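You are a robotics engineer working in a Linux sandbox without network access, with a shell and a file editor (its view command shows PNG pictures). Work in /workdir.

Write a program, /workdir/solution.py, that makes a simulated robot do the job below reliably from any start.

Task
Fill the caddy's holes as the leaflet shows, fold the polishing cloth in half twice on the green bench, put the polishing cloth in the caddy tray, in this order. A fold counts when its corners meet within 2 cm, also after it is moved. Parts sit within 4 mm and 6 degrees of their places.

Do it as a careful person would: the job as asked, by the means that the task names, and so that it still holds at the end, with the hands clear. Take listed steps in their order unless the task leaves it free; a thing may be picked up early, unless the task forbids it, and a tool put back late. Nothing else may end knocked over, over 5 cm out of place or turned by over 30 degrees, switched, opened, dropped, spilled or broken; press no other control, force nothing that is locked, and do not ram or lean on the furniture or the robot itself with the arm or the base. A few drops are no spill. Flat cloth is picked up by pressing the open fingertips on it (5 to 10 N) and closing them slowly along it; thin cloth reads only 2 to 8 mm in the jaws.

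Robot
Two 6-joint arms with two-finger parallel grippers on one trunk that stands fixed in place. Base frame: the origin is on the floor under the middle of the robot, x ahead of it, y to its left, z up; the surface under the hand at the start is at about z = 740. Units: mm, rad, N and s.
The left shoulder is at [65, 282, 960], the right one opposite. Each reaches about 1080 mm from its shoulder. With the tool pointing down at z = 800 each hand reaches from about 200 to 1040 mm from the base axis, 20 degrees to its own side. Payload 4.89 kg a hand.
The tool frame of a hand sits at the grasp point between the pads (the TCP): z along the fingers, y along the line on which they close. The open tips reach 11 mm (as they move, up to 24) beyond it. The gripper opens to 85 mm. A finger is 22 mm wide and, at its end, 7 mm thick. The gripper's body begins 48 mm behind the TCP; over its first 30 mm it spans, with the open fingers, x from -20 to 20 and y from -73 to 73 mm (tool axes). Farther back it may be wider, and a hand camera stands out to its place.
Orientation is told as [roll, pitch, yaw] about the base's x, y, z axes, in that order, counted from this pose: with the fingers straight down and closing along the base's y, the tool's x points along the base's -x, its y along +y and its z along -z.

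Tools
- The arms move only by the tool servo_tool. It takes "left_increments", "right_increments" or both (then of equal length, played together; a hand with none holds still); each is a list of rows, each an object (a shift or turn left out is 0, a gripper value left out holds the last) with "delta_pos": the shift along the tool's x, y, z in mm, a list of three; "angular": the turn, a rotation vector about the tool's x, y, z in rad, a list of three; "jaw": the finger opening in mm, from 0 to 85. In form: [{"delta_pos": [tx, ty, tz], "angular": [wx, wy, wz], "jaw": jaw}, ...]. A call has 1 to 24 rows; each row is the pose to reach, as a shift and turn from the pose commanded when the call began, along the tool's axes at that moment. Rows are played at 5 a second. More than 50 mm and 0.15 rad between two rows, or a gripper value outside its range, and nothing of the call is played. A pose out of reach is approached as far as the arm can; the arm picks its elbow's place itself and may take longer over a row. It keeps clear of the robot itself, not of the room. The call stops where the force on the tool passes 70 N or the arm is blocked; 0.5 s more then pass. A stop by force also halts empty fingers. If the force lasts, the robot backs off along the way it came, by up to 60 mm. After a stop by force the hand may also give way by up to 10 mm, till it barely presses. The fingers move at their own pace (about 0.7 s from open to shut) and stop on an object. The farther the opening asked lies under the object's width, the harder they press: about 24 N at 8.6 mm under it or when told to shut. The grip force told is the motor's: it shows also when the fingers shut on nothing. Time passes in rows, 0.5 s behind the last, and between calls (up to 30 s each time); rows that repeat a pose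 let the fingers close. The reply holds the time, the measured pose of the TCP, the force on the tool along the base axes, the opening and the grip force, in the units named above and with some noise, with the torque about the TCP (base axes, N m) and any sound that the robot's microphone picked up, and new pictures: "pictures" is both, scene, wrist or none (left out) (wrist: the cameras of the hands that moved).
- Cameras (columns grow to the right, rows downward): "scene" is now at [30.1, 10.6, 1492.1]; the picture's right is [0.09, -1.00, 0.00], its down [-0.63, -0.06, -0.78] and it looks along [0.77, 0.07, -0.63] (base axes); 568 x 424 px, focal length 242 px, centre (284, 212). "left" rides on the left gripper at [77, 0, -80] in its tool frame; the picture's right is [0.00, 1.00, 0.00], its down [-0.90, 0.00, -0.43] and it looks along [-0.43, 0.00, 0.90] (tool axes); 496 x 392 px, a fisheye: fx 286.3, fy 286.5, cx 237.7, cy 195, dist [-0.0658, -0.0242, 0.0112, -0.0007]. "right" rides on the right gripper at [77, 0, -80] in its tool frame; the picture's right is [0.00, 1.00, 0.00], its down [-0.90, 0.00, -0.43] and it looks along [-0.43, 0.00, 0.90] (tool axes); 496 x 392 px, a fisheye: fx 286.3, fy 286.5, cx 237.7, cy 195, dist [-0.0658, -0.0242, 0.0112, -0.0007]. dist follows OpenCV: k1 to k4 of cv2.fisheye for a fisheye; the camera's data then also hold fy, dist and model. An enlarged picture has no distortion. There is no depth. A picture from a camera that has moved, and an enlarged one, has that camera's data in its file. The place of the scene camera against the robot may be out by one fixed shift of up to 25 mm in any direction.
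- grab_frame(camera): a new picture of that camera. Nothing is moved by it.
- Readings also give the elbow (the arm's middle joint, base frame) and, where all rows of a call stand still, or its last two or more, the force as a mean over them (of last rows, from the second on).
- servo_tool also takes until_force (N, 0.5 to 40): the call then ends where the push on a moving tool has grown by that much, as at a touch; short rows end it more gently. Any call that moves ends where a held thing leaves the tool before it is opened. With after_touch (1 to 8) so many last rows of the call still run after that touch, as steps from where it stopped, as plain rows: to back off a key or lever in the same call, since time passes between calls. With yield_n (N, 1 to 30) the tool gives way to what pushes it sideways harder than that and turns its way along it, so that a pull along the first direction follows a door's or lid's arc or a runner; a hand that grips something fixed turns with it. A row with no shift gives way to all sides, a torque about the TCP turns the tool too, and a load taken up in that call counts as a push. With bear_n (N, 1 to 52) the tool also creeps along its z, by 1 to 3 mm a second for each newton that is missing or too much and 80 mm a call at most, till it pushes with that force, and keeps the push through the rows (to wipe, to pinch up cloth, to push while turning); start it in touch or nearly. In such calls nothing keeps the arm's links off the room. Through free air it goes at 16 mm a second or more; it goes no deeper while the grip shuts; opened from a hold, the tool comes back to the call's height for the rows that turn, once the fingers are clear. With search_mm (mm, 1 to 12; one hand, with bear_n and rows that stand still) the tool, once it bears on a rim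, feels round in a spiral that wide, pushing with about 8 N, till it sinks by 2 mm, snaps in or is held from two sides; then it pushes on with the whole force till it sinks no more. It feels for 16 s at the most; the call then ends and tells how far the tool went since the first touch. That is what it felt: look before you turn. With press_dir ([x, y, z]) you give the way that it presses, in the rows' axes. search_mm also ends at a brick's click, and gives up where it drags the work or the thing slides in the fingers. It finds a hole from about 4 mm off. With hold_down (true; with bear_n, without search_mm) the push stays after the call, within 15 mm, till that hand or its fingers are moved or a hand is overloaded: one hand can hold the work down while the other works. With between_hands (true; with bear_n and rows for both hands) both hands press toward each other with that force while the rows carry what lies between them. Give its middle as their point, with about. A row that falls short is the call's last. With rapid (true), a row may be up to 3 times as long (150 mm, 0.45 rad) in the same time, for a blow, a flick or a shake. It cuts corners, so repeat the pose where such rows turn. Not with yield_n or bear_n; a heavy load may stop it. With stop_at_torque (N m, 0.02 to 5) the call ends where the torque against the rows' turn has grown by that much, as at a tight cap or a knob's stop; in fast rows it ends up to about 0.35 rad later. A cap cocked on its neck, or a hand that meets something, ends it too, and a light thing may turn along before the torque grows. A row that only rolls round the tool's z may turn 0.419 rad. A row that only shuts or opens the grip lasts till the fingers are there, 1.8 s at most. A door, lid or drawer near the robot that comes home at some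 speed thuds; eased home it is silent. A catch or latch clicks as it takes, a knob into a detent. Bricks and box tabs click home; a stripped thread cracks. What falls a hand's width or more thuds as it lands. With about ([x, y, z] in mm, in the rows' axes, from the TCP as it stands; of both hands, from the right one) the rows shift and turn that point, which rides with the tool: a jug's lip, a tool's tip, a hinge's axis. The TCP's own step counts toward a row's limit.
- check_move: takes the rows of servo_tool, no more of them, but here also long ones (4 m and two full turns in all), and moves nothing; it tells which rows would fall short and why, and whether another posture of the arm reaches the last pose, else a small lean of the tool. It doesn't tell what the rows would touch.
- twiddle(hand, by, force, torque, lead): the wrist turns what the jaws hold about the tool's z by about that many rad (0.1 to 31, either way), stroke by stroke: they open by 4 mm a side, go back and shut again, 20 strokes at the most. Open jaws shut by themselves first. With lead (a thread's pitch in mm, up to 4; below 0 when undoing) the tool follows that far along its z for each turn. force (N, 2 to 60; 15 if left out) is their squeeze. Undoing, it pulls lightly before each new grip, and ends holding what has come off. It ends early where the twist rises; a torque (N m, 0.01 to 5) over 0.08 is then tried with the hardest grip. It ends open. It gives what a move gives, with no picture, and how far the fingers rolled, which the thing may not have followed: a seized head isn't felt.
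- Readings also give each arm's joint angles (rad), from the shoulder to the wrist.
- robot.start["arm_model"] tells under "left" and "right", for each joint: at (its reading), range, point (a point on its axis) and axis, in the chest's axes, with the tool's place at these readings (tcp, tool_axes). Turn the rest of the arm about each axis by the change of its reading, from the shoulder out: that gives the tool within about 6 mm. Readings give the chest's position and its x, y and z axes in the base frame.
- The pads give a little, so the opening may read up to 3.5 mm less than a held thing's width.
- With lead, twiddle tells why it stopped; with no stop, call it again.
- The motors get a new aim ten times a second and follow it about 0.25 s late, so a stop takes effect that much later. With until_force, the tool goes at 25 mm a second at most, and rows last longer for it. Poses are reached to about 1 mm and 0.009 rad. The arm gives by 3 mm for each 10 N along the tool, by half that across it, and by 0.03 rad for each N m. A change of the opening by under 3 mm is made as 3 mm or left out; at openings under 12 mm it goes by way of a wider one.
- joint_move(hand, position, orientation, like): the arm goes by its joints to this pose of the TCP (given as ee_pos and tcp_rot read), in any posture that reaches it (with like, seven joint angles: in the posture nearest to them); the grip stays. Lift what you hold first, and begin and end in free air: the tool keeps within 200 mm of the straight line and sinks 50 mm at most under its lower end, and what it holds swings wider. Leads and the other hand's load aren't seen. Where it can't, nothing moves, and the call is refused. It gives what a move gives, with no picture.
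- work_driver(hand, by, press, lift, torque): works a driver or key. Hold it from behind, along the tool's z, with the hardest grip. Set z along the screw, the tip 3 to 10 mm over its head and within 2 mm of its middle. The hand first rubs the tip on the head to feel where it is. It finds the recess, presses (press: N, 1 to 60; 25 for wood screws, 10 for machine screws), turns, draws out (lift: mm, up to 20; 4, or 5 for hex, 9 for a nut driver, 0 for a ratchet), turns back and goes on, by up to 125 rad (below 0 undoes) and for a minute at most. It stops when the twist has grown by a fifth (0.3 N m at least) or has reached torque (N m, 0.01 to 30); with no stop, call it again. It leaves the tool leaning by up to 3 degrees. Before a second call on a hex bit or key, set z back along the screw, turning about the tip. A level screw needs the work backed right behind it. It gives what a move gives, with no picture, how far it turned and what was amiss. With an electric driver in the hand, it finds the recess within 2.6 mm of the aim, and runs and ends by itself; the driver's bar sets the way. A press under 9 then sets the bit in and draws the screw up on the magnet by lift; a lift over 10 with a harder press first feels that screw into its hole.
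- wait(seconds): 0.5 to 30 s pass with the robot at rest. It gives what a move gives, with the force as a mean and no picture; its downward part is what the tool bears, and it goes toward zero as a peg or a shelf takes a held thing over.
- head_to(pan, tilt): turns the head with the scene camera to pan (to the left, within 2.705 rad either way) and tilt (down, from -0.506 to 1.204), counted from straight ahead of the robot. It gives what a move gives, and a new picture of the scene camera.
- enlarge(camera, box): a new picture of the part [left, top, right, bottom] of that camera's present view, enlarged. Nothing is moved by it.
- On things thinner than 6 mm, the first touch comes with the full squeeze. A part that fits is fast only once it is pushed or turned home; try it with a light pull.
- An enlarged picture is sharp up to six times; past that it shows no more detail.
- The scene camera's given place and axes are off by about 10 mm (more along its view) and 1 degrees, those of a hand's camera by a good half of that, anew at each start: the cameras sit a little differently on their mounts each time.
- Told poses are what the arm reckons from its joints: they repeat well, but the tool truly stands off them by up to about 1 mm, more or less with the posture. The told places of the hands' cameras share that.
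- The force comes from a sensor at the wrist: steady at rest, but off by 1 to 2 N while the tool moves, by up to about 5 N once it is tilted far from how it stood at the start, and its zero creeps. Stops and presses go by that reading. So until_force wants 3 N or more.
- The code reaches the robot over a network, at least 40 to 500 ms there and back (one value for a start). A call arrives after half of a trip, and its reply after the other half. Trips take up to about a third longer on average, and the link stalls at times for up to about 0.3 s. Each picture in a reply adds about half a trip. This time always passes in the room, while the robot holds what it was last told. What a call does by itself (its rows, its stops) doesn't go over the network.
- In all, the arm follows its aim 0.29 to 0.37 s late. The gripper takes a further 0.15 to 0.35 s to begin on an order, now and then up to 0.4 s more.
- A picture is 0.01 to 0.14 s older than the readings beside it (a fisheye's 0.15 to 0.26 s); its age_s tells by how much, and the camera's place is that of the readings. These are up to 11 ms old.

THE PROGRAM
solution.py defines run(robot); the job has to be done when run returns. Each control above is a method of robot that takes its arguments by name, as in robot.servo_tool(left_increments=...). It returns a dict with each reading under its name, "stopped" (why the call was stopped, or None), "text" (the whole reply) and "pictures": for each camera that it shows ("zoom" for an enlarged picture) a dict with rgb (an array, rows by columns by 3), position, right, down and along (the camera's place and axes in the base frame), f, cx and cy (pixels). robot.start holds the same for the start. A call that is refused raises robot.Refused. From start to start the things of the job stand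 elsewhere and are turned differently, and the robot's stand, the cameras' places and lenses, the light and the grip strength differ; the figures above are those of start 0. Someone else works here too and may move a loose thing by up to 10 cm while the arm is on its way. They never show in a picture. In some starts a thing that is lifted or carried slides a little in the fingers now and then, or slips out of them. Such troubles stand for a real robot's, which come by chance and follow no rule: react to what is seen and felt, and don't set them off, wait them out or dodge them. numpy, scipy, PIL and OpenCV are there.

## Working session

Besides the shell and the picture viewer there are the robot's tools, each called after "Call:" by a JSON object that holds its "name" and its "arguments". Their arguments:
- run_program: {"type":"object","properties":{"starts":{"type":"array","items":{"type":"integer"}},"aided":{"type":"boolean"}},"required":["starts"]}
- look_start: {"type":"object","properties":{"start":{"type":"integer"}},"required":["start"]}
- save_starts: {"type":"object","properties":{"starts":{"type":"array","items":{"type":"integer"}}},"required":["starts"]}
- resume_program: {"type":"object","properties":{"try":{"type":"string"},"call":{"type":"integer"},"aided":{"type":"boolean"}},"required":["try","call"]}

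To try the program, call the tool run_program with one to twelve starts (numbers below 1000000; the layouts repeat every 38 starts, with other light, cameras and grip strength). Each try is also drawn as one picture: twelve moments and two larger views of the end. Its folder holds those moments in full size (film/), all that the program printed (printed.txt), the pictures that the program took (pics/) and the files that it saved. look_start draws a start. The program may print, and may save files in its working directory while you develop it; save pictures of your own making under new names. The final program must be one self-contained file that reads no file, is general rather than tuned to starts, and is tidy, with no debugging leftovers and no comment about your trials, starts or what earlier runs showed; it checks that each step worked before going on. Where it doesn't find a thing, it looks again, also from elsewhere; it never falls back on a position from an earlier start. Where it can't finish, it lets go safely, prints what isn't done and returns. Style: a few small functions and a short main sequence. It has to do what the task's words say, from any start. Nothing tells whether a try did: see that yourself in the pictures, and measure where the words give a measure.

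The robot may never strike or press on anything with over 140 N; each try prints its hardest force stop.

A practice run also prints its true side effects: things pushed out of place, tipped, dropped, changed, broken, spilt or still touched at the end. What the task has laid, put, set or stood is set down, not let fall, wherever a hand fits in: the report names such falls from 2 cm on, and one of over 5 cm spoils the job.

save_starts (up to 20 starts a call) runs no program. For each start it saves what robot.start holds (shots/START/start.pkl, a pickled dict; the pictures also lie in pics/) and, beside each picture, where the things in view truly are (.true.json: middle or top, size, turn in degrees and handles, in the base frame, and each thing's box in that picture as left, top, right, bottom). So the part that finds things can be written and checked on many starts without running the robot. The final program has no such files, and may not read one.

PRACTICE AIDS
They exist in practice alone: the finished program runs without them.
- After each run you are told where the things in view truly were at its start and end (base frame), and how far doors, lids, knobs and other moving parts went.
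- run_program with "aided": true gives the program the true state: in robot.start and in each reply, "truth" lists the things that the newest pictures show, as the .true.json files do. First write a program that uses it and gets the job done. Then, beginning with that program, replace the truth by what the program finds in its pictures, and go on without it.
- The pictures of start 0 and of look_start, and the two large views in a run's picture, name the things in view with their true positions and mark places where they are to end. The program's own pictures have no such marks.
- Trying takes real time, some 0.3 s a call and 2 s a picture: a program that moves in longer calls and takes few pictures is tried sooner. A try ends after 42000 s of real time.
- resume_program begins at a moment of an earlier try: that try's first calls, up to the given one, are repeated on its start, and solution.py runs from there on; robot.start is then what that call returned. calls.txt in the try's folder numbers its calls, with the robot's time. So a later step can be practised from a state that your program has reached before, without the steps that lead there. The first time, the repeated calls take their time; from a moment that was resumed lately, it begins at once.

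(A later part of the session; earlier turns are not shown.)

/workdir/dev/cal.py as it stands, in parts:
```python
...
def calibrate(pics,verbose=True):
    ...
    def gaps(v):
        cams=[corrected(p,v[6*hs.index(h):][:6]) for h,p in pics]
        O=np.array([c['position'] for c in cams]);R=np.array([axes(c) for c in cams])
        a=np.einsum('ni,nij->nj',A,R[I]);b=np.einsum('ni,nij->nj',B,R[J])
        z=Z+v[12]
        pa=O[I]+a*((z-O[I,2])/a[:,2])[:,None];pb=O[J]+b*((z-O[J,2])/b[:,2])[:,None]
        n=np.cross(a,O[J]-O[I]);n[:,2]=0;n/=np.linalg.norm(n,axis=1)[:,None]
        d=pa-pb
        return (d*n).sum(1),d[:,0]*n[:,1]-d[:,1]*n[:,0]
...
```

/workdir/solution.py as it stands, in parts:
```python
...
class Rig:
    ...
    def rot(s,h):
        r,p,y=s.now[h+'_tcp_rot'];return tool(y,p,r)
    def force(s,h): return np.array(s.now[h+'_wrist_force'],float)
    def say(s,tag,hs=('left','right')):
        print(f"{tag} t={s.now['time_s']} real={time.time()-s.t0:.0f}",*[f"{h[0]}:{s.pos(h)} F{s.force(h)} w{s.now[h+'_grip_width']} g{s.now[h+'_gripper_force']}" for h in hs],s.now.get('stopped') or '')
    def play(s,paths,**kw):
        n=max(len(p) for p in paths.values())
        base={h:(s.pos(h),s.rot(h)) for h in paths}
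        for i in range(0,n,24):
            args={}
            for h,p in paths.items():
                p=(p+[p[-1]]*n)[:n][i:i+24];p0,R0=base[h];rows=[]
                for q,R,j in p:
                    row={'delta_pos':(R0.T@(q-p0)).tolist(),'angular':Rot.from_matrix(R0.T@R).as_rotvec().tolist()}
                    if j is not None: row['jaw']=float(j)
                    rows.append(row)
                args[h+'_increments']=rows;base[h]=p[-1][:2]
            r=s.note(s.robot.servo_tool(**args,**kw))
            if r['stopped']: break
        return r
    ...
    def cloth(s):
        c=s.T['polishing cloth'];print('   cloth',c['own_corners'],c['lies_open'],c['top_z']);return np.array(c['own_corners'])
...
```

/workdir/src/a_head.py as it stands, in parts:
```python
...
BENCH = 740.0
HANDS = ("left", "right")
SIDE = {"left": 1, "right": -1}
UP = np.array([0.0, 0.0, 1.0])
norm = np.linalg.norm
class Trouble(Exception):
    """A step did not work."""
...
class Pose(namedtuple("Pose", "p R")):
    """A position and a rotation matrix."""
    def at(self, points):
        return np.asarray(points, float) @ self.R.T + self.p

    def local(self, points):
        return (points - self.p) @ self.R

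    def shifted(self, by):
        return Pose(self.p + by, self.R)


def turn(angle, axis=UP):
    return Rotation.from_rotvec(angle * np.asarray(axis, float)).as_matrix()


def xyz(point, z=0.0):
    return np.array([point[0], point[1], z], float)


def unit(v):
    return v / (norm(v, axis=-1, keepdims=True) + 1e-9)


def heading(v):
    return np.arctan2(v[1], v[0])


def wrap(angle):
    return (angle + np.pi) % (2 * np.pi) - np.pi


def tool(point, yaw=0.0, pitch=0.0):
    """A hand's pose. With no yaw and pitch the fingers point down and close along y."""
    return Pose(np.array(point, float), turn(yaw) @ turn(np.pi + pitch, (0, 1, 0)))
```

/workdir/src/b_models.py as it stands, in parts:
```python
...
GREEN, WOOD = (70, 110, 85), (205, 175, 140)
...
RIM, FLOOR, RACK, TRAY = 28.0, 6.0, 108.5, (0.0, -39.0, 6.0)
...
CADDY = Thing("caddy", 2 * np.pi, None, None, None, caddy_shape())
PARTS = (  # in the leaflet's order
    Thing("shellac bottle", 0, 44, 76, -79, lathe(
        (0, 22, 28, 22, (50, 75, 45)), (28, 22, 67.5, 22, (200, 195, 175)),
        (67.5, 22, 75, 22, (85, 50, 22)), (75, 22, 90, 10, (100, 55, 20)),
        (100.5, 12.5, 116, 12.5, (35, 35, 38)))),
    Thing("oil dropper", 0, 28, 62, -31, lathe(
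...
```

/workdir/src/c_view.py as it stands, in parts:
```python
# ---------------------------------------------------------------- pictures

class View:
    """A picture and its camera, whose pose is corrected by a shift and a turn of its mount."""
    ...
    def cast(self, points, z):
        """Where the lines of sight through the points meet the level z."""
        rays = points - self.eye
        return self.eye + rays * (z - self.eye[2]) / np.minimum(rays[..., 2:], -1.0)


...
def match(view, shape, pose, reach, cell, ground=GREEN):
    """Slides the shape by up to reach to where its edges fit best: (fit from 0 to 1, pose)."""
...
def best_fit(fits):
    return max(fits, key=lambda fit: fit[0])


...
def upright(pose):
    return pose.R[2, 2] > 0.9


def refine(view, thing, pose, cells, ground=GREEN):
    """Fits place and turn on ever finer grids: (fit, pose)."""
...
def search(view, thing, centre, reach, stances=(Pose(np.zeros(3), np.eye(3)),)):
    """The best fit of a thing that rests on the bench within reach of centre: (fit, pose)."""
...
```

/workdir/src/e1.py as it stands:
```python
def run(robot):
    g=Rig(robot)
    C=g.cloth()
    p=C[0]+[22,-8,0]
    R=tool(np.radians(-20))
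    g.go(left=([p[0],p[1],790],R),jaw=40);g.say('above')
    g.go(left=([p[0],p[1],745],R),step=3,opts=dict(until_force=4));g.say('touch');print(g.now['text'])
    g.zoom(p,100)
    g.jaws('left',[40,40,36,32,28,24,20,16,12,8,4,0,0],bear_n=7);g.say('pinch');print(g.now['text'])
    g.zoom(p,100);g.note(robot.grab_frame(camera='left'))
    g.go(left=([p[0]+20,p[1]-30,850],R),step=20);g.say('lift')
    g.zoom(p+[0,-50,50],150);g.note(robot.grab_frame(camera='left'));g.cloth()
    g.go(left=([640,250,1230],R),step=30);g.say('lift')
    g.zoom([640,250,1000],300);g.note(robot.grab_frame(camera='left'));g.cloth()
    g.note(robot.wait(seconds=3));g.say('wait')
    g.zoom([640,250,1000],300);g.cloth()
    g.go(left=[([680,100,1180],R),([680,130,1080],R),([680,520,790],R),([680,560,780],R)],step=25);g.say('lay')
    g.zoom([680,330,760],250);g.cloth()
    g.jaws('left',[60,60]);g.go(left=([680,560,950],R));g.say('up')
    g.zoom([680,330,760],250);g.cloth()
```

```bash
cd /workdir; cat > src/d_calib.py <<'E'
# ---------------------------------------------------------------- the hand cameras' mounts

def landmarks(view):
    """Small marks on and near the bench: their places, lines of sight and descriptors."""
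    centre, cells, cell = view.cast(view.eye + 600 * view.axes[2] - 350 * UP, BENCH), 410, 0.8
    clear = np.zeros(view.rgb.shape[:2], np.uint8)  # of the lens's rim and of the fingers
    clear[8:235, 40:-50] = clear[235:360, 175:325] = 1
    gray = cv2.cvtColor(view.plan(centre, cells, cell), cv2.COLOR_RGB2GRAY)
    sift = cv2.SIFT_create(nfeatures=1500, contrastThreshold=0.008, enable_precise_upscale=True)
    found = {k.pt: k.size for k in sift.detect(gray, view.plan(centre, cells, cell, clear))}
    marks, looks = sift.compute(gray, [cv2.KeyPoint(*at, size, 0) for at, size in found.items() if size < 14])
    places = np.array([centre + xyz((np.array(k.pt[::-1]) - cells) * cell) for k in marks])
    return places, unit((places - view.eye) @ view.axes.T), looks


def same_marks(a, b):
    """The lines of sight of those landmarks that two pictures share."""
    unlike = (a[2] ** 2).sum(1)[:, None] + (b[2] ** 2).sum(1) - 2 * a[2] @ b[2].T
    unlike[norm(a[0][:, None] - b[0], axis=2) > 40] = 1e9
    partner = unlike.argmin(1)
    first, second = np.partition(unlike, 1, axis=1)[:, :2].T
    sure = (first < 0.55 * second) & (first < 250 ** 2)
    sure &= unlike.argmin(0)[partner] == np.arange(len(partner))
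    return zip(a[1][sure], b[1][partner[sure]])


def fit_mounts(shots):
    """The mounts that make the shots (hand, picture) agree, and how many marks then do."""
    marks = [landmarks(View(picture)) for _, picture in shots]
    pairs = [(i, j, *rays) for i, j in itertools.combinations(range(len(shots)), 2)
             for rays in same_marks(marks[i], marks[j])]
    i, j, rays_i, rays_j = map(np.array, zip(*pairs))

    def gaps(mounts):
        """How far the two sights of each mark pass each other, and their parallax at the bench."""
        views = [View(picture, mounts.reshape(2, 6)[HANDS.index(hand)]) for hand, picture in shots]
        eyes, axes = np.array([v.eye for v in views]), np.array([v.axes for v in views])
        a, b = np.einsum("ni,nij->nj", rays_i, axes[i]), np.einsum("ni,nij->nj", rays_j, axes[j])
        gap = (eyes[i] + a * (BENCH - eyes[i, 2:]) / a[:, 2:]
               - eyes[j] - b * (BENCH - eyes[j, 2:]) / b[:, 2:])
        across = unit(np.cross(a, eyes[j] - eyes[i]) * (1, 1, 0))
        return (gap * across).sum(1), np.cross(gap, across)[:, 2]

    usual, mounts = np.tile([5, 5, 5, 0.01, 0.01, 0.01], 2), np.zeros(12)
    for scale, flat in ((4, 0), (1.5, 0), (0.6, 1)):
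        def misfit(m):
            return np.r_[(np.array(gaps(m)).T * (1, flat)).ravel(), 0.3 * m / usual]
        mounts = least_squares(misfit, mounts, loss="cauchy", f_scale=scale, x_scale=usual).x
    return dict(zip(HANDS, mounts.reshape(2, 6))), int((np.abs(gaps(mounts)[0]) < 1).sum())


def calibrate(rig):
    """Finds how the hand cameras really sit, from views of the bench out of several poses."""
    for aside in (0, 50):
        shots = []
        for x, y, z, yaw, pitch in ((720, 230, 1130, 0, 0), (740, 260, 960, 1.4, 0), (780, 230, 940, 0, 0.35),
                                    (740, 200, 960, -1.4, 0), (640, 230, 930, 0, -0.35)):
            rig.move({hand: [tool((x - aside, side * (y + aside), z), side * yaw, pitch)]
                      for hand, side in SIDE.items()}, jaw=85)
            shots += [(hand, view.picture) for hand, view in zip(HANDS, rig.views(HANDS))]
        rig.mounts, agreeing = fit_mounts(shots)
        if agreeing > 300:
            return
    raise Trouble("the hand cameras' pictures do not agree")


E
cat > src/e_rig.py <<'E'
# ---------------------------------------------------------------- the arms

def arm_plane(hand, pose):
    """The heading of the plane in which the arm lies, and how far the arm is stretched (at most 817)."""
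    wrist = pose.at((0, 0, -242)) - (60, 420 * SIDE[hand], 960)
    azimuth = heading(wrist) + SIDE[hand] * np.arcsin(134 / max(norm(wrist[:2]), 134))
    lateral = turn(azimuth)[:, 1]
    joint = wrist + 134 * SIDE[hand] * lateral - 100 * unit(np.cross(pose.R[:, 2], lateral))
    return azimuth, norm(joint)


def angles(hand, pose):
    """Roll, pitch and yaw of a hand; the yaw is the one that the wrist gets to without winding up."""
    roll, pitch, yaw = Rotation.from_matrix(pose.R @ tool(UP).R.T).as_euler("xyz")
    azimuth = arm_plane(hand, pose)[0]
    return np.array([roll, pitch, azimuth + wrap(yaw - azimuth)])


def twist(hand, pose):
    """How far the wrist is turned from its middle."""
    return abs(wrap(heading(-pose.R[:, 0]) - arm_plane(hand, pose)[0]))


def reaches(hand, pose):
    return arm_plane(hand, pose)[1] < 803 and twist(hand, pose) < 2.7


class Rig:
    """The robot, with its latest readings."""

    def __init__(self, robot):
        self.robot, self.now = robot, dict(robot.start)
        self.mounts = {hand: np.zeros(6) for hand in HANDS}

    def call(self, control, **arguments):
        try:
            reply = getattr(self.robot, control)(**arguments)
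        except self.robot.Refused as refusal:
            raise Trouble(f"the robot refused: {refusal}") from refusal
        self.now.update(reply)
        return reply

    def pose(self, hand):
        R = Rotation.from_euler("xyz", self.now[hand + "_tcp_rot"]).as_matrix()
        return Pose(np.array(self.now[hand + "_ee_pos"], float), R @ tool(UP).R)

    def width(self, hand):
        return self.now[hand + "_grip_width"]

    def rows(self, rows, **options):
        return self.call("servo_tool", **{hand + "_increments": rows[hand] for hand in rows}, **options)

    def jaws(self, hands, openings, **options):
        self.rows({hand: [{"jaw": float(w)} for w in openings] for hand in hands}, **options)

    def move(self, routes, step=45, jaw=None, **options):
        """Takes the hands in step through their lists of poses. Tells whether a touch ended the move."""
        bases = {hand: self.pose(hand) for hand in routes}
        stops = np.array([[np.r_[pose.p, angles(hand, pose)] for pose in [bases[hand], *route]]
                          for hand, route in routes.items()]).swapaxes(0, 1)
        path = []
        for a, b in zip(stops, stops[1:]):
            count = max(norm((b - a)[:, :3], axis=1).max() / step, np.abs(b - a)[:, 3:].sum(1).max() / 0.14)
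            path += list(np.linspace(a, b, int(count) + 2)[1:])
        for first in range(0, len(path), 24):
            rows = {}
            for k, (hand, base) in enumerate(bases.items()):
                poses = [Pose(q[k, :3], Rotation.from_euler("xyz", q[k, 3:]).as_matrix() @ tool(UP).R)
                         for q in path[first:first + 24]]
                rows[hand] = [{"delta_pos": base.local(pose.p).tolist(),
                               "angular": Rotation.from_matrix(base.R.T @ pose.R).as_rotvec().tolist(),
                               **({} if jaw is None else {"jaw": float(jaw)})} for pose in poses]
                bases[hand] = poses[-1]
            stopped = self.rows(rows, **options)["stopped"]
            if stopped and "until_force" in options:
                return True
            if stopped:
                raise Trouble(stopped)
        return False

    def rise(self, hands, by, step=30):
        self.move({hand: [self.pose(hand).shifted(by * UP)] for hand in hands}, step)

    def views(self, hands):
        """Pictures from these hands' cameras, taken once they are at rest."""
        pictures = self.rows({hand: [{}] for hand in hands}, pictures="wrist")["pictures"]
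        return [View(pictures[hand], self.mounts[hand]) for hand in hands]

    def view(self, hand):
        return self.views([hand])[0]


def parked(hand):
    return tool((540, 520 * SIDE[hand], 1120))


def approach(rig, poses, jaw=85):
    """Brings open hands down to these poses from above; a hand that has none gets out of the way."""
    routes = {hand: [parked(hand)] * 2 for hand in HANDS}
    for hand, pose in poses.items():
        here = rig.pose(hand).p
        above = pose.shifted(0.25 * (here - pose.p))
        routes[hand] = [Pose(xyz(above.p, max(above.p[2], BENCH + 190)), pose.R), pose]
    rig.move(routes, jaw=jaw)


E
cat > src/f_parts.py <<'E'
# ---------------------------------------------------------------- surveying the bench

MAP, MAP_CELLS, MAP_CELL = np.array([800.0, 0.0, BENCH]), 140, 5.0
MAP_POINTS = MAP + np.dstack([*np.mgrid[-MAP_CELLS:MAP_CELLS + 1, -MAP_CELLS:MAP_CELLS + 1],
                              np.zeros((2 * MAP_CELLS + 1,) * 2)]) * MAP_CELL
LOOKOUTS = ((720, 220, 1200), (800, 150, 1060), (760, 430, 1100), (600, 160, 1080))
FOUND = 0.62  # the least fit of a thing that is really there

Scene = namedtuple("Scene", "places seated bare cloth")


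def colours(plan):
    """Masks of the bare bench and of yellow. The bench's own colour is the reference for both."""
    red, green, blue = np.moveaxis(np.log(cv2.GaussianBlur(plan, None, 0.7) + np.float32(8)), 2, 0)
    lit = plan.max(2) > 45
    greenness, yellowness = green - red, green - blue
    bench = lit & (greenness > np.percentile(greenness[lit], 92) - 0.12)
    greenness, yellowness = (c - np.median(c[bench]) for c in (greenness, yellowness))
    return lit & (greenness > -0.17) & (np.abs(yellowness) < 0.2), lit & (yellowness > 0.32) & (greenness < -0.2)


def tidy(mask, size):
    """The mask without gaps and specks under this size."""
    kernel = np.ones((size, size), np.uint8)
    closed = cv2.morphologyEx(mask.astype(np.uint8), cv2.MORPH_CLOSE, kernel)
    return cv2.morphologyEx(closed, cv2.MORPH_OPEN, kernel)


def hole(part, caddy):
    return Pose(caddy.at((part.hole, RACK, FLOOR)), caddy.R)


def fallen_stances(part):
    """The ways in which a part may lie on its side, with its middle over the origin."""
    size = np.vstack([points for points, _ in part.shape]).max(0)
    stances = [Pose(np.array([-size[2] / 2, 0, size[0]]), turn(np.pi / 2, (0, 1, 0))),
               Pose(np.array([0, size[2] / 2, size[1]]), turn(np.pi / 2, (1, 0, 0)))]
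    return stances if part.period else stances[:1]


def find(views, thing, last):
    """A thing's pose on the bench, or None. It is first sought where it was last seen."""
    def attempts():
        if last is not None:
            yield best_fit(refine(view, thing, last, (3, 1.5)) for view in views)
        yield best_fit(search(view, thing, view.eye + (150, 0, 0), 260) for view in views)
        if thing is not CADDY:
            yield best_fit(search(view, thing, view.eye + (150, 0, 0), 260, fallen_stances(thing))
                           for view in views)
    return next((pose for fit, pose in attempts() if fit > FOUND), None)


def is_seated(views, part, caddy):
    place = hole(part, caddy)
    fit, pose = best_fit(match(view, part.shape, place, 12, 1.5, ground)
                         for view in views for ground in (WOOD, GREEN))
    return fit > 0.5 and norm(pose.p - place.p) < 6


def survey(rig, known, wanted):
    """Looks over the bench, from further places if need be, till the caddy and the wanted part are found."""
    places, seated, masks = {}, set(), []
    for x, y, z in LOOKOUTS:
        rig.move({hand: [tool((x, side * y, z))] for hand, side in SIDE.items()}, jaw=85)
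        views = rig.views(HANDS)
        masks += [colours(view.plan(MAP, MAP_CELLS, MAP_CELL)) for view in views]
        for thing in (CADDY, *PARTS):
            if thing.name in places:
                continue
            if thing is not CADDY and CADDY.name in places and is_seated(views, thing, places[CADDY.name]):
                seated.add(thing.name)
                places[thing.name] = hole(thing, places[CADDY.name])
            elif (pose := find(views, thing, known.get(thing.name))) is not None:
                places[thing.name] = pose
        if all(thing.name in places for thing in (CADDY, *wanted)):
            known.update(places)
            bare, yellow = np.any(masks, 0)
            return Scene(places, seated, tidy(bare, 3), tidy(yellow & ~bare, 3))
    raise Trouble("not found: " + ", ".join(t.name for t in (CADDY, *wanted) if t.name not in places))


# ---------------------------------------------------------------- planning a part's move

Grasp = namedtuple("Grasp", "pose width cost")  # the pose is the hand's, in the part's frame
Plan = namedtuple("Plan", "cost hand grasp source target")


def joined(outer, inner):
    return Pose(outer.at(inner.p), outer.R @ inner.R)


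def relative(outer, pose):
    return Pose(outer.local(pose.p), outer.R.T @ pose.R)


def skin(thing):
    """Points all over a thing."""
    if thing is CADDY:
        return np.array([(x, y, RIM) for x in range(-110, 111, 10) for y in range(-150, 151, 10)
                         if abs(x) > 100 or not -145 < y < 65])
    rims = [np.split(points, 2) if np.ptp(points[:, 2]) else (points, np.roll(points, 1, 0))
            for points, _ in thing.shape]
    return np.vstack([np.linspace(a, b, 4)[:, ::len(a) // 12 or 1].reshape(-1, 3) for a, b in rims])


def obstacles(scene, but=None):
    """Points on the cloth, the caddy and the parts."""
    heap = MAP_POINTS[::3, ::3][scene.cloth[::3, ::3] > 0] + 30 * UP
    if but is not None:
        heap = heap[norm(heap - scene.places[but.name].p, axis=1) > 60]
    return np.vstack([heap] + [scene.places[thing.name].at(skin(thing)) for thing in (CADDY, *PARTS)
                               if thing is not but and thing.name in scene.places])


def clearance(pose, jaw, points):
    """The least gap between a hand, taken as a few balls, and the points or the bench."""
    tips = 24 - 13 * (jaw / 85) ** 3
    balls = np.array([(0, 0, -72, 24), (0, 0, -115, 42), (0, 0, -170, 45), (0, 0, -242, 62), (86, 0, -98, 34)]
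                     + [(x, side * y, z, r) for side in (-1, 1) for x, y, z, r in (
                         (-6, jaw / 2 + 4, tips - 5, 5), (6, jaw / 2 + 4, tips - 5, 5),
                         (0, jaw / 2 + 9, tips - 25, 12), (0, jaw / 2 + 16, tips - 50, 18), (0, 48, -66, 22))])
    centres = pose.at(balls[:, :3])
    gaps = norm(centres[:, None] - points, axis=2).min(1) - balls[:, 3]
    return min(gaps.min(), 4 * (centres[:, 2] - balls[:, 3] - BENCH).min())


def grasps(part, pose):
    """Ways to hold a part: leaning helps the reach, and lets a fallen part be stood up."""
    sides = [(0, part.width)] + ([(np.pi / 2, 36)] if part.period else [])
    leans = (0, -10, 10, -20, 20, -30, 30, -40, 40) if upright(pose) else (-45, 45, -60, 60, -35, 35)
    for (yaw, width), lean in itertools.product(sides, leans):
        for back in (0,) if upright(pose) else (0, 8, 17):
            hand = tool((0, 0, part.grip * (1 if upright(pose) else 0.75)), yaw, np.radians(lean))
            yield Grasp(Pose(hand.at((0, 0, -back)), hand.R), width, abs(lean) / 4 + back / 2)


def best_stance(hand, part, pose, grasp, jaw, points):
    """Of a part's like-looking poses, the one at which this grasp suits the arm best: (cost, pose)."""
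    options = [(np.inf, pose)]
    for angle in np.arange(0, 2 * np.pi, part.period or (np.pi / 12 if upright(pose) else np.pi)):
        stance = Pose(pose.p, pose.R @ turn(angle))
        held = joined(stance, grasp.pose)
        if held.R[2, 2] < -0.45 and abs(held.R[2, 1]) < 0.1 and reaches(hand, held.shifted(70 * UP)):
            gap = clearance(held, jaw, points)
            options.append((2 * twist(hand, held) ** 2 + max(14 - gap, 0) + 20 * max(1 - gap, 0), stance))
    return min(options, key=lambda option: option[0])


def relay_spot(scene, part):
    """A bare place that both hands reach, where a part can be stood and taken up afresh."""
    own = norm(MAP_POINTS - scene.places[part.name].p, axis=2) < 45
    room = cv2.distanceTransform(scene.bare | own, cv2.DIST_L2, 5) * MAP_CELL
    far = np.hypot(MAP_POINTS[..., 0] - 60, np.abs(MAP_POINTS[..., 1]) + 420)
    merit = np.minimum(room, 85) - 0.5 * np.maximum(far - 870, 0) - 0.02 * np.abs(far - 800)
    return MAP_POINTS[np.unravel_index(merit.argmax(), merit.shape)]


def plan_move(scene, part, target, into_hole):
    """The cheapest way for either hand to take the part to the target."""
    points, source, plans = obstacles(scene, part), scene.places[part.name], []
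    for hand, grasp in itertools.product(HANDS, grasps(part, source)):
        if into_hole and (grasp.width != part.width or grasp.cost > 5):
            continue
        take, start = best_stance(hand, part, source, grasp, min(grasp.width + 24, 85), points)
        put, end = best_stance(hand, part, target, grasp, grasp.width + 10, points) if take < np.inf else (0, None)
        plans.append(Plan(take + put + grasp.cost, hand, grasp, start, end))
    return min(plans, key=lambda plan: plan.cost, default=Plan(np.inf, *[None] * 4))


# ---------------------------------------------------------------- moving a part

def highest(hand, pose, z):
    """The pose raised towards z, as far as the arm reaches."""
    while pose.p[2] < z and reaches(hand, pose.shifted(5 * UP)):
        pose = pose.shifted(5 * UP)
    return pose


def sight(rig, hand, part, pose, cells):
    """The part's pose from close by."""
    fit, pose = refine(rig.view(hand), part, pose, cells)
    if fit < 0.45:
        raise Trouble(f"the {part.name} is not where it was")
    return pose


def pick(rig, part, plan):
    """Closes the hand on the part and gives the part's pose in the hand's frame."""
    hand, grasp = plan.hand, plan.grasp
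    approach(rig, {hand: highest(hand, joined(plan.source, grasp.pose), BENCH + 155)})
    pose = sight(rig, hand, part, plan.source, (3, 1))
    held, jaw = joined(pose, grasp.pose), min(grasp.width + 24, 85)
    rig.move({hand: [held.shifted(65 * UP)]}, jaw=jaw)
    if rig.move({hand: [held]}, 10, until_force=6):
        raise Trouble(f"the hand met something on its way down to the {part.name}")
    pose = sight(rig, hand, part, pose, (1.5, 0.6))
    rig.move({hand: [joined(pose, grasp.pose)]})
    rig.jaws([hand], [grasp.width + 8, grasp.width + 3, grasp.width - 2, grasp.width - 12])
    if abs(rig.width(hand) + 1 - grasp.width) > 4:
        raise Trouble(f"the {part.name} is not in the jaws")
    inside = relative(rig.pose(hand), pose)
    squared = turn(-heading((inside.R @ grasp.pose.R)[:, 0])) if part.period else np.eye(3)
    return Pose(inside.p * (1, 0, 1), squared @ inside.R)  # the jaws centre it and square it up


def holding(target, inside):
    """The hand's pose that puts a held part at the target."""
    R = target.R @ inside.R.T
    return Pose(target.p - R @ inside.p, R)


def carry(rig, scene, part, plan, inside, goal):
    """Takes the held part over to the goal, no higher than what is in the way requires."""
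    hand, points = plan.hand, obstacles(scene, part)
    start, end = rig.pose(hand), holding(goal, inside)
    way = np.linspace(start.p, end.p, 30)
    near = norm(points[:, None, :2] - way[:, :2], axis=2).min(1)
    top = max(points[near < 60, 2].max(initial=BENCH), points[near < 115, 2].max(initial=BENCH) - 60)
    z = max(top + part.grip + 16, end.p[2])
    over = [highest(hand, pose, z) for pose in (start, end)]
    rig.move({hand: [over[0]]}, 20)
    rig.move({hand: [over[1], end]}, 35)
    if abs(rig.width(hand) + 1 - plan.grasp.width) > 4:
        raise Trouble(f"the {part.name} has slipped from the jaws")


def let_go(rig, hand, width):
    rig.jaws([hand], [width + 3, min(width + 12, 85)])
    rig.move({hand: [highest(hand, rig.pose(hand), BENCH + 165)]}, 25)


def insert(rig, scene, part, plan, inside):
    """Lines the held part up with its hole and lowers it till it stands on the hole's floor."""
    hand, caddy = plan.hand, scene.places[CADDY.name]
    in_caddy = relative(caddy, plan.target)
    for _ in range(3):
        view = rig.view(hand)
        fit, caddy = refine(view, CADDY, caddy, (2, 0.7))
        if fit < 0.2:
            raise Trouble("the caddy is not where it was")
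        LOG('caddy fit',fit,caddy.p,np.degrees(heading(caddy.R[:,0])))
        pose = joined(rig.pose(hand), inside)
        f2, p2 = match(view, part.shape, pose, 6, 0.6, WOOD)
        LOG('in hand fit',f2,p2.p-pose.p)
        seat = holding(joined(caddy, in_caddy), inside)
        rig.move({hand: [seat.shifted(26 * UP)]}, 10)
        rig.move({hand: [seat.shifted(25 * UP)]})
        rig.move({hand: [seat.shifted(-4 * UP)]}, 2, until_force=4)
        LOG('depth',rig.pose(hand).p-seat.p)
        if rig.pose(hand).p[2] > seat.p[2] + 3:
            rig.rows({hand: [{}] * 4}, bear_n=8, search_mm=4, press_dir=(-UP @ seat.R).tolist())
            LOG('searched',rig.pose(hand).p-seat.p)
        if rig.pose(hand).p[2] < seat.p[2] + 3:
            return
        rig.move({hand: [seat.shifted(34 * UP)]}, 10)
    raise Trouble(f"the {part.name} does not go into its hole")


def move_part(rig, scene, part):
    """Puts the part in its hole or, if no hand can do that in one go, on a place in between."""
    plan = plan_move(scene, part, hole(part, scene.places[CADDY.name]), True)
    direct = plan.cost < 60
    if not direct:
        spot = relay_spot(scene, part)
        plan = min((plan_move(scene, part, Pose(spot, turn(yaw)), False)
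                    for yaw in np.arange(0, part.period + 1e-6, np.pi / 4)), key=lambda plan: plan.cost)
    LOG('plan',part.name,direct,plan.cost,plan.hand,plan.grasp.cost,plan.source.p,plan.target and plan.target.p)
    if plan.cost == np.inf:
        raise Trouble(f"the {part.name} is out of reach")
    inside = pick(rig, part, plan)
    carry(rig, scene, part, plan, inside, plan.target.shifted((36 if direct else 14) * UP))
    if direct:
        insert(rig, scene, part, plan, inside)
    else:
        rig.move({plan.hand: [holding(plan.target.shifted(-10 * UP), inside)]}, 2, until_force=4)
    let_go(rig, plan.hand, plan.grasp.width)


def withdraw(rig):
    """Sets down whatever the hands hold and lifts them clear."""
    for hand in HANDS:
        if rig.now[hand + "_gripper_force"] > 5 and rig.width(hand) > 1:
            here = rig.pose(hand)
            rig.move({hand: [Pose(xyz(here.p, BENCH + 20), here.R)]}, 4, until_force=4)
        let_go(rig, hand, min(rig.width(hand) + 3, 82))


def fill_caddy(rig, known):
    for _ in range(6 * len(PARTS)):
        scene = survey(rig, known, PARTS)
        left = [part for part in PARTS if part.name not in scene.seated]
        if not left:
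            return
        try:
            move_part(rig, scene, left[0])
        except Trouble as trouble:
            print(f"Trying again: {trouble}")
            withdraw(rig)
    raise Trouble(f"the {left[0].name} is not in its hole")


E
cat > src/z_dev.py <<'E'
import time as _time, pickle as _pickle, builtins as _b, traceback as _tb
np.set_printoptions(precision=1,suppress=True,linewidth=200)
_log=open('log.txt','w')
def LOG(*a):
    _b.print(*[round(float(x),2) if isinstance(x,(float,np.floating)) else x for x in a],file=_log,flush=True)
def print(*a):
    LOG('PRINT',*a)
TRUTH={}
class _Spy:
    def __init__(s,robot):
        s._r=robot;s.start=robot.start;s.Refused=robot.Refused;s.n=0;s.t0=_time.time();s.last={}
        s.see(robot.start)
    def see(s,r):
        for t in r.get('truth') or []:
            TRUTH[t['name']]=t
            if 'centre' not in t: continue
            if 'own_corners' in t:
                d=(np.array(t['own_corners']).astype(int).tolist(),t['lies_open'],t['top_z'])
            else: d=(t['centre'],t.get('yaw'),t.get('tilt'))
            if s.last.get(t['name'])!=d: LOG('      TRUE',t['name'],*d)
            s.last[t['name']]=d
    def __getattr__(s,name):
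        def f(**k):
            try: r=getattr(s._r,name)(**k)
            except s.Refused as e:
                LOG('REFUSED',name,e);raise
            s.n+=1
            hs=[h for h in HANDS if h+'_increments' in k]
            o={a:b for a,b in k.items() if 'increments' not in a and a!='press_dir'}
            extra=[l for l in r['text'].split('\n') if not l.startswith(('left_','right_','chest','head','time_s','left joints','right joints','truth')) and 'has an f' not in l]
            LOG(f"  #{s.n} {name[:5]} t={r.get('time_s')}/{_time.time()-s.t0:.0f}",*[f"{h[0].upper()}{len(k[h+'_increments'])} {r[h+'_ee_pos']} {np.degrees(r[h+'_tcp_rot']).round().astype(int)} F{r[h+'_wrist_force']} w{r[h+'_grip_width']} g{r[h+'_gripper_force']:.0f}".replace(', ',' ') for h in hs],o or '',*[e.replace('the force on the tool changed by as much as was asked','touch').replace("; the commanded pose now lies on the row's line, as far along as the tool got",'')[:230] for e in extra])
            s.see(r)
            return r
        return f
_run=run
def run(robot):
    spy=_Spy(robot)
    try: _run(spy)
    except Exception: LOG('CRASH',_tb.format_exc());_b.print('CRASH',_tb.format_exc()[-300:])
    _b.print('real',round(_time.time()-spy.t0))
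_fit_mounts=fit_mounts
def fit_mounts(shots):
    r=_fit_mounts(shots);LOG('mounts',r);_pickle.dump(r[0],open('mounts.pkl','wb'));return r
E
cat > src/y_main.py <<'E'
def run(robot):
    rig, known = Rig(robot), {}
    calibrate(rig)
    fill_caddy(rig, known)


E
cat > build.sh <<'E'
#!/bin/bash
# build.sh main.py -> development build
cd /workdir; cat src/a_head.py src/b_models.py src/c_view.py src/e_rig.py src/d_calib.py src/f_parts.py "$@" src/z_dev.py > solution.py; python3 -m py_compile solution.py; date
E
chmod +x build.sh; ./build.sh src/y_main.py
```

```text
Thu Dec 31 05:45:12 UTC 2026
```

Call:
{"name": "run_program", "arguments": {"starts": [0,1,9,12,23,31], "aided": true}}

```text
start 0: the program ran to its end; ended at 538 s after 244 calls; force stops 0; side effects: none; picture: runs/008_start0/film.png
truly, at the start (base frame, mm): polishing caddy middle [767.0, -276.0, 754.0], turned -172.0 degrees; shellac bottle middle [718.0, -39.0, 798.0], turned -84.0 degrees; oil dropper middle [851.0, 420.0, 791.0], turned -8.0 degrees; beeswax jar middle [902.0, 326.0, 767.0], turned -168.0 degrees; cork block middle [847.0, 226.0, 762.0], turned -57.0 degrees; polishing cloth middle [637.0, 325.0, 760.0], its own corners [[568.0, 421.0, 741.0], [669.0, 353.0, 741.0], [614.0, 224.0, 741.0], [697.0, 249.0, 746.0]], 18% lying open; green bench top [878.0, 80.0, 740.0], turned -90.0 degrees; caddy tray top [761.0, -238.0, 746.0], turned -172.0 degrees
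truly, at the end (base frame, mm): polishing caddy middle [767.0, -277.0, 754.0], turned -173.0 degrees; shellac bottle middle [860.0, -374.0, 804.0], turned -106.0 degrees; oil dropper middle [811.0, -380.0, 797.0], turned -77.0 degrees; beeswax jar middle [757.0, -388.0, 773.0], turned 140.0 degrees; cork block middle [699.0, -395.0, 768.0], turned -173.0 degrees; polishing cloth middle [637.0, 325.0, 760.0], its own corners [[568.0, 421.0, 741.0], [669.0, 353.0, 741.0], [614.0, 224.0, 741.0], [697.0, 249.0, 746.0]], 18% lying open; green bench top [878.0, 80.0, 740.0], turned -90.0 degrees; caddy tray top [762.0, -238.0, 746.0], turned -173.0 degrees
real 527

start 1: the program ran to its end; ended at 271 s after 109 calls; force stops 0; side effects: none; picture: runs/008_start1/film.png
truly, at the start (base frame, mm): polishing caddy middle [732.0, -385.0, 754.0], turned -54.0 degrees; shellac bottle middle [827.0, -121.0, 798.0], turned 151.0 degrees; oil dropper middle [768.0, 4.0, 791.0], turned 133.0 degrees; beeswax jar middle [903.0, 161.0, 767.0], turned -93.0 degrees; cork block middle [791.0, 176.0, 762.0], turned 156.0 degrees; polishing cloth middle [660.0, 210.0, 758.0], its own corners [[662.0, 303.0, 741.0], [723.0, 209.0, 743.0], [606.0, 122.0, 741.0], [660.0, 145.0, 785.0]], 19% lying open; green bench top [878.0, -20.0, 740.0], turned -90.0 degrees; caddy tray top [700.0, -408.0, 746.0], turned -54.0 degrees
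truly, at the end (base frame, mm): polishing caddy middle [733.0, -385.0, 754.0], turned -54.0 degrees; shellac bottle middle [775.0, -258.0, 804.0], turned 142.0 degrees; oil dropper middle [803.0, -296.0, 797.0], turned 78.0 degrees; beeswax jar middle [834.0, -341.0, 773.0], turned -133.0 degrees; cork block middle [869.0, -389.0, 768.0], turned 125.0 degrees; polishing cloth middle [660.0, 210.0, 758.0], its own corners [[662.0, 303.0, 741.0], [723.0, 209.0, 743.0], [606.0, 122.0, 741.0], [660.0, 145.0, 785.0]], 19% lying open; green bench top [878.0, -20.0, 740.0], turned -90.0 degrees; caddy tray top [701.0, -408.0, 746.0], turned -54.0 degrees
real 303

start 9: the program ran to its end; ended at 681 s after 293 calls; force stops 0; side effects: none; picture: runs/008_start9/film.png
truly, at the start (base frame, mm): polishing caddy middle [835.0, -493.0, 754.0], turned 74.0 degrees; shellac bottle middle [897.0, -123.0, 798.0], turned -85.0 degrees; oil dropper middle [799.0, -267.0, 791.0], turned -96.0 degrees; beeswax jar middle [861.0, 126.0, 767.0], turned 18.0 degrees; cork block middle [970.0, -8.0, 762.0], turned 44.0 degrees; polishing cloth middle [662.0, 30.0, 757.0], its own corners [[623.0, 131.0, 741.0], [706.0, 81.0, 742.0], [625.0, -75.0, 741.0], [620.0, -77.0, 741.0]], 28% lying open; caddy tray top [872.0, -504.0, 746.0], turned 74.0 degrees
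truly, at the end (base frame, mm): polishing caddy middle [834.0, -494.0, 754.0], turned 73.0 degrees; shellac bottle middle [708.0, -539.0, 804.0], turned -117.0 degrees; oil dropper middle [721.0, -492.0, 797.0], turned 172.0 degrees; beeswax jar middle [738.0, -439.0, 773.0], turned -73.0 degrees; cork block middle [970.0, -8.0, 762.0], turned 44.0 degrees; polishing cloth middle [662.0, 30.0, 757.0], its own corners [[623.0, 131.0, 741.0], [706.0, 81.0, 742.0], [625.0, -75.0, 741.0], [620.0, -77.0, 741.0]], 28% lying open; green bench top [928.0, -120.0, 740.0], turned -90.0 degrees; caddy tray top [871.0, -505.0, 746.0], turned 73.0 degrees; leaflet middle [1142.0, -91.0, 873.0], turned -93.0 degrees
CRASH , in run
    try: _run(spy)
         ~~~~^^^^^
  File "solution.py", line 721, in run
    fill_caddy(rig, known)
    ~~~~~~~~~~^^^^^^^^^^^^
  File "solution.py", line 715, in fill_caddy
    raise Trouble(f"the {left[0].name} is not in its hole")
<run_path>.Trouble: the cork block is not in its hole

real 563

start 12: the program ran to its end; ended at 210 s after 80 calls; force stops 0; side effects: none; picture: runs/008_start12/film.png
truly, at the start (base frame, mm): polishing caddy middle [785.0, -68.0, 754.0], turned 95.0 degrees; shellac bottle middle [989.0, 117.0, 798.0], turned 68.0 degrees; oil dropper middle [878.0, 110.0, 791.0], turned 128.0 degrees; beeswax jar middle [865.0, 245.0, 767.0], turned 105.0 degrees; cork block middle [863.0, 433.0, 762.0], turned 144.0 degrees; polishing cloth middle [726.0, 307.0, 762.0], its own corners [[700.0, 401.0, 741.0], [776.0, 313.0, 741.0], [674.0, 205.0, 741.0], [718.0, 225.0, 774.0]], 19% lying open; green bench top [928.0, 80.0, 740.0], turned -90.0 degrees; caddy tray top [824.0, -65.0, 746.0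], turned 95.0 degrees
truly, at the end (base frame, mm): polishing caddy middle [785.0, -68.0, 754.0], turned 95.0 degrees; shellac bottle middle [685.0, -156.0, 804.0], turned 43.0 degrees; oil dropper middle [680.0, -107.0, 797.0], turned 72.0 degrees; beeswax jar middle [674.0, -53.0, 773.0], turned 65.0 degrees; cork block middle [671.0, 5.0, 768.0], turned 94.0 degrees; polishing cloth middle [726.0, 307.0, 762.0], its own corners [[700.0, 401.0, 741.0], [776.0, 313.0, 741.0], [674.0, 205.0, 741.0], [718.0, 225.0, 774.0]], 19% lying open; green bench top [928.0, 80.0, 740.0], turned -90.0 degrees; caddy tray top [824.0, -65.0, 746.0], turned 95.0 degrees
real 254

start 23: the program ran to its end; ended at 353 s after 120 calls; force stops 0; side effects: none; picture: runs/008_start23/film.png
truly, at the start (base frame, mm): polishing caddy middle [785.0, -386.0, 754.0], turned -113.0 degrees; shellac bottle middle [858.0, 20.0, 798.0], turned 138.0 degrees; oil dropper middle [832.0, -102.0, 791.0], turned -19.0 degrees; beeswax jar middle [1032.0, 139.0, 767.0], turned 105.0 degrees; cork block middle [727.0, 320.0, 762.0], turned 137.0 degrees; polishing cloth middle [680.0, 138.0, 758.0], its own corners [[667.0, 246.0, 741.0], [732.0, 155.0, 741.0], [618.0, 39.0, 741.0], [677.0, 58.0, 768.0]], 21% lying open; green bench top [878.0, -120.0, 740.0], turned -90.0 degrees; caddy tray top [749.0, -371.0, 746.0], turned -113.0 degrees
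truly, at the end (base frame, mm): polishing caddy middle [785.0, -382.0, 754.0], turned -114.0 degrees; shellac bottle middle [918.0, -354.0, 804.0], turned 113.0 degrees; oil dropper middle [896.0, -398.0, 797.0], turned 16.0 degrees; beeswax jar middle [874.0, -448.0, 773.0], turned 84.0 degrees; cork block middle [849.0, -501.0, 768.0], turned 66.0 degrees; polishing cloth middle [678.0, 137.0, 757.0], its own corners [[668.0, 247.0, 741.0], [732.0, 155.0, 741.0], [618.0, 39.0, 741.0], [678.0, 60.0, 770.0]], 21% lying open; green bench top [878.0, -120.0, 740.0], turned -90.0 degrees; caddy tray top [749.0, -366.0, 746.0], turned -114.0 degrees
real 386

start 31: the program ran to its end; ended at 339 s after 124 calls; force stops 0; side effects: none; picture: runs/008_start31/film.png
truly, at the start (base frame, mm): polishing caddy middle [864.0, -282.0, 754.0], turned -170.0 degrees; shellac bottle middle [765.0, 25.0, 798.0], turned -101.0 degrees; oil dropper middle [922.0, 148.0, 791.0], turned 137.0 degrees; beeswax jar middle [856.0, 296.0, 767.0], turned 123.0 degrees; cork block middle [960.0, -31.0, 762.0], turned 13.0 degrees; polishing cloth middle [731.0, 244.0, 757.0], its own corners [[710.0, 345.0, 741.0], [780.0, 268.0, 742.0], [702.0, 135.0, 741.0], [694.0, 159.0, 766.0]], 21% lying open; green bench top [978.0, -20.0, 740.0], turned -90.0 degrees; caddy tray top [857.0, -243.0, 746.0], turned -170.0 degrees
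truly, at the end (base frame, mm): polishing caddy middle [863.0, -282.0, 754.0], turned -171.0 degrees; shellac bottle middle [960.0, -376.0, 804.0], turned -137.0 degrees; oil dropper middle [911.0, -383.0, 797.0], turned 101.0 degrees; beeswax jar middle [857.0, -392.0, 773.0], turned 72.0 degrees; cork block middle [799.0, -402.0, 768.0], turned 10.0 degrees; polishing cloth middle [731.0, 244.0, 757.0], its own corners [[710.0, 345.0, 741.0], [780.0, 268.0, 742.0], [702.0, 135.0, 741.0], [694.0, 159.0, 766.0]], 21% lying open; green bench top [978.0, -20.0, 740.0], turned -90.0 degrees; caddy tray top [857.0, -243.0, 746.0], turned -171.0 degrees
real 395
```

```bash
cd /workdir; for s in 0 9 23 31; do echo == $s; grep -v -e '^  #' -e TRUE -e mounts runs/008_start$s/log.txt | cut -c1-150 | awk '{k=$1$2$3$4$5; if(c[k]++<2)print}' | head -24; done; grep -B12 -m1 PRINT runs/008_start9/log.txt | cut -c1-330
```

```text
== 0
plan shellac bottle True 0.02 right 0.0 [716.3 -39.4 740. ] [ 857.8 -372.8  746. ]
caddy fit 0.67 [ 766.1 -276.6  740. ] -172.17
in hand fit 0.51 [-0.4 -1.8  0. ]
depth [-0.2 -0.1 -0.1]
plan oil dropper False 0.03 left 0.0 [851.8 421.  740. ] [700.  60. 740.]
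plan oil dropper True 0.0 right 0.0 [699.1  58.9 740. ] [ 811.1 -379.6  746. ]
caddy fit 0.69 [ 766.2 -276.8  740. ] -172.32
in hand fit 0.6 [-0.4 -1.1  0. ]
depth [0.5 0.4 0. ]
plan beeswax jar False 0.01 left 0.0 [902.  326.3 740. ] [700.  60. 740.]
plan beeswax jar True 3.87 right 0.0 [699.5  60.5 740. ] [ 756.6 -387.3  746. ]
caddy fit 0.58 [ 766.2 -277.   740. ] -172.36
in hand fit 0.63 [ 0.2 -0.7  0. ]
depth [ 0.8 -0.4  0. ]
plan cork block False 1.04 left 0.0 [846.1 226.3 740. ] [700.  60. 740.]
plan cork block True 8.51 right 0.0 [700.4  59.6 740. ] [ 697.8 -395.5  746. ]
caddy fit 0.48 [ 766.1 -276.9  740. ] -172.19
in hand fit 0.36 [-3.8 -4.   0. ]
depth [-0.1  0.3  4. ]
searched [0.2 0.3 2.4]
plan cork block True 14.96 right 0.0 [ 698.4 -399.3  740. ] [ 696.7 -395.3  746. ]
PRINT Trying again: the cork block is not where it was
plan cork block True 15.07 right 0.0 [ 698.4 -399.   740. ] [ 696.5 -395.   746. ]
PRINT Trying again: the cork block is not where it was
== 9
plan shellac bottle True 0.04 right 0.0 [ 897.  -123.7  740. ] [ 708.4 -540.   746. ]
caddy fit 0.48 [ 835.  -494.2  740. ] 74.01
in hand fit 0.61 [-0.6 -0.   0. ]
depth [ 0.3 -0.5 -0.1]
plan oil dropper True 3.25 right 0.0 [ 800.8 -267.7  740. ] [ 721.7 -493.2  746. ]
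caddy fit 0.72 [ 834.9 -494.   740. ] 74.07
in hand fit 0.63 [0.6 0.4 0. ]
depth [-0.2 -0.4 -0.2]
plan beeswax jar True 11.54 right 5.0 [861.5 125.  740. ] [ 736.7 -440.5  746. ]
caddy fit 0.55 [ 835.1 -494.   740. ] 74.0
in hand fit 0.46 [-0.3  1.2  0. ]
depth [ 0.7 -0.7 19.8]
searched [ 1.5  0.1 -1.1]
plan cork block False 8.42 right 7.5 [970.3  -8.8 740. ] [800.   0. 740.]
PRINT Trying again: the cork block is not where it was
plan cork block False 8.43 right 7.5 [970.3  -9.  740. ] [800.   0. 740.]
PRINT Trying again: the cork block is not where it was
plan cork block False 8.41 right 7.5 [970.3  -9.  740. ] [800.   0. 740.]
plan cork block False 8.42 right 7.5 [970.1  -8.9 740. ] [800.   0. 740.]
plan cork block False 8.41 right 7.5 [970.2  -9.  740. ] [800.   0. 740.]
plan cork block False 8.43 right 7.5 [970.4  -8.8 740. ] [800.   0. 740.]
CRASH Traceback (most recent call last):
  File "solution.py", line 761, in run
    try: _run(spy)
== 23
plan shellac bottle True 2.53 right 2.5 [857.2  20.3 740. ] [ 914.9 -354.9  746. ]
caddy fit 0.75 [ 784.  -385.8  740. ] -112.83
in hand fit 0.46 [-0.4  0.8  0. ]
depth [ 0.3  0.1 20.3]
searched [ 0.6  0.7 -1.6]
plan oil dropper True 2.19 right 0.0 [ 832.6 -100.5  740. ] [ 895.4 -397.7  746. ]
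caddy fit 0.73 [ 783.  -385.3  740. ] -112.72
in hand fit 0.61 [-0.8  0.8  0. ]
depth [ 0.1 -0.   0. ]
plan beeswax jar False 7.54 left 7.5 [1032.9  138.1  740. ] [ 655. -115.  740.]
PRINT Trying again: the hand met something on its way down to the beeswax jar
plan beeswax jar False 7.53 left 7.5 [1042.6  196.5  740. ] [ 655. -115.  740.]
plan beeswax jar True 4.34 right 0.0 [ 651.8 -113.5  740. ] [ 873.7 -448.   746. ]
caddy fit 0.65 [ 782.5 -384.5  740. ] -112.84
in hand fit 0.63 [-0.7  0.9  0. ]
depth [0.3 0.5 9.4]
searched [ 0.8  0.8 -1.7]
plan cork block False 1.28 left 0.0 [726.7 320.2 740. ] [ 655. -115.  740.]
plan cork block True 10.4 right 0.0 [ 654.  -114.6  740. ] [ 848.6 -500.2  746. ]
caddy fit 0.46 [ 783.7 -382.   740. ] -114.34
in hand fit 0.24 [-1.1  0.1  0. ]
depth [0.1 0.1 0.1]
== 31
plan shellac bottle True 2.53 right 2.5 [764.2  25.3 740. ] [ 958.9 -374.2  746. ]
caddy fit 0.65 [ 862.8 -280.7  740. ] -170.06
in hand fit 0.51 [-0.6  1.8  0. ]
depth [ 0.7 -0.5 -0.1]
plan oil dropper False 2.55 left 2.5 [922.9 148.4 740. ] [725. -25. 740.]
plan oil dropper True 0.02 right 0.0 [724.4 -26.3 740. ] [ 911.6 -383.   746. ]
caddy fit 0.7 [ 863.  -280.6  740. ] -169.89
in hand fit 0.64 [-0.2  1.1  0. ]
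depth [-0.5  0.1 -0.1]
plan beeswax jar False 0.02 left 0.0 [856.6 297.5 740. ] [725. -25. 740.]
plan beeswax jar True 3.89 right 0.0 [724.  -23.5 740. ] [ 857.4 -392.6  746. ]
caddy fit 0.61 [ 863.1 -280.8  740. ] -170.06
in hand fit 0.68 [-1.9  1.4  0. ]
depth [ 0.4 -0.2 19.8]
searched [ 0.1  0.4 -0.3]
plan cork block True 11.99 right 5.0 [960.  -30.8 740. ] [ 797.1 -401.6  746. ]
caddy fit 0.43 [ 862.6 -280.6  740. ] -171.0
in hand fit 0.28 [-6.6 -4.7  0. ]
depth [-0.5 -0.8 21.9]
searched [ 0.5 -1.2 -0. ]
plan cork block False 60.26 right 19.75 [ 820.6 -406.8  758. ] [725. -25. 740.]
PRINT Trying again: the hand met something on its way down to the cork block
      TRUE beeswax jar [738.0, -439.0, 773.0] -73.0 0
searched [ 1.5  0.1 -1.1]
  #61 servo t=176.7/193 R2 [739.0 -440.5 795.0] [  0 -20 -62] F[-1.8 -0.9 -0.5] w68.0 g0 
  #62 servo t=178.6/194 R5 [738.4 -441.6 901.2] [  0 -20 -61] F[-1.9 -0.9 -0.7] w68.0 g0 
  #63 servo t=181.8/196 L11 [719.6 219.7 1200.1] [0 0 0] F[-0.8 0.2 -0.1] w85.1 g0 R11 [720.9 -221.0 1200.9] [0 0 0] F[-0.6 -0.3 -0.3] w84.7 g0 
  #64 servo t=182.9/197 L1 [719.6 220.1 1200.3] [0 0 0] F[-0.9 0.1 -0.3] w85.1 g0 R1 [721.1 -221.3 1200.8] [0 0 0] F[-0.8 -0.4 -0.2] w84.7 g0 {'pictures': 'wrist'}
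plan cork block False 8.42 right 7.5 [970.3  -8.8 740. ] [800.   0. 740.]
  #65 servo t=188.8/202 L13 [539.9 519.7 1119.8] [0 0 0] F[-0.4 -0.2 -0.1] w85.1 g0 R13 [969.2 -8.8 898.5] [  0 -30  44] F[1.6 -0.3 -1.4] w84.7 g0 
  #66 servo t=190.8/204 R1 [969.5 -8.8 897.5] [  0 -30  44] F[1.3 -0.4 -1.4] w84.7 g0 {'pictures': 'wrist'}
  #67 servo t=192.3/205 R2 [970.5 -8.8 849.0] [  0 -30  44] F[1.5 -0.1 -1.4] w85.1 g0 
  #68 servo t=195.9/207 R7 [971.2 -9.0 782.1] [  0 -30  44] F[1.1 0.1 -1.4] w84.7 g0 {'until_force': 6}
  #69 servo t=197.0/208 R1 [971.2 -9.0 782.3] [  0 -30  44] F[1.3 0.2 -1.6] w84.7 g0 {'pictures': 'wrist'}
PRINT Trying again: the cork block is not where it was
```

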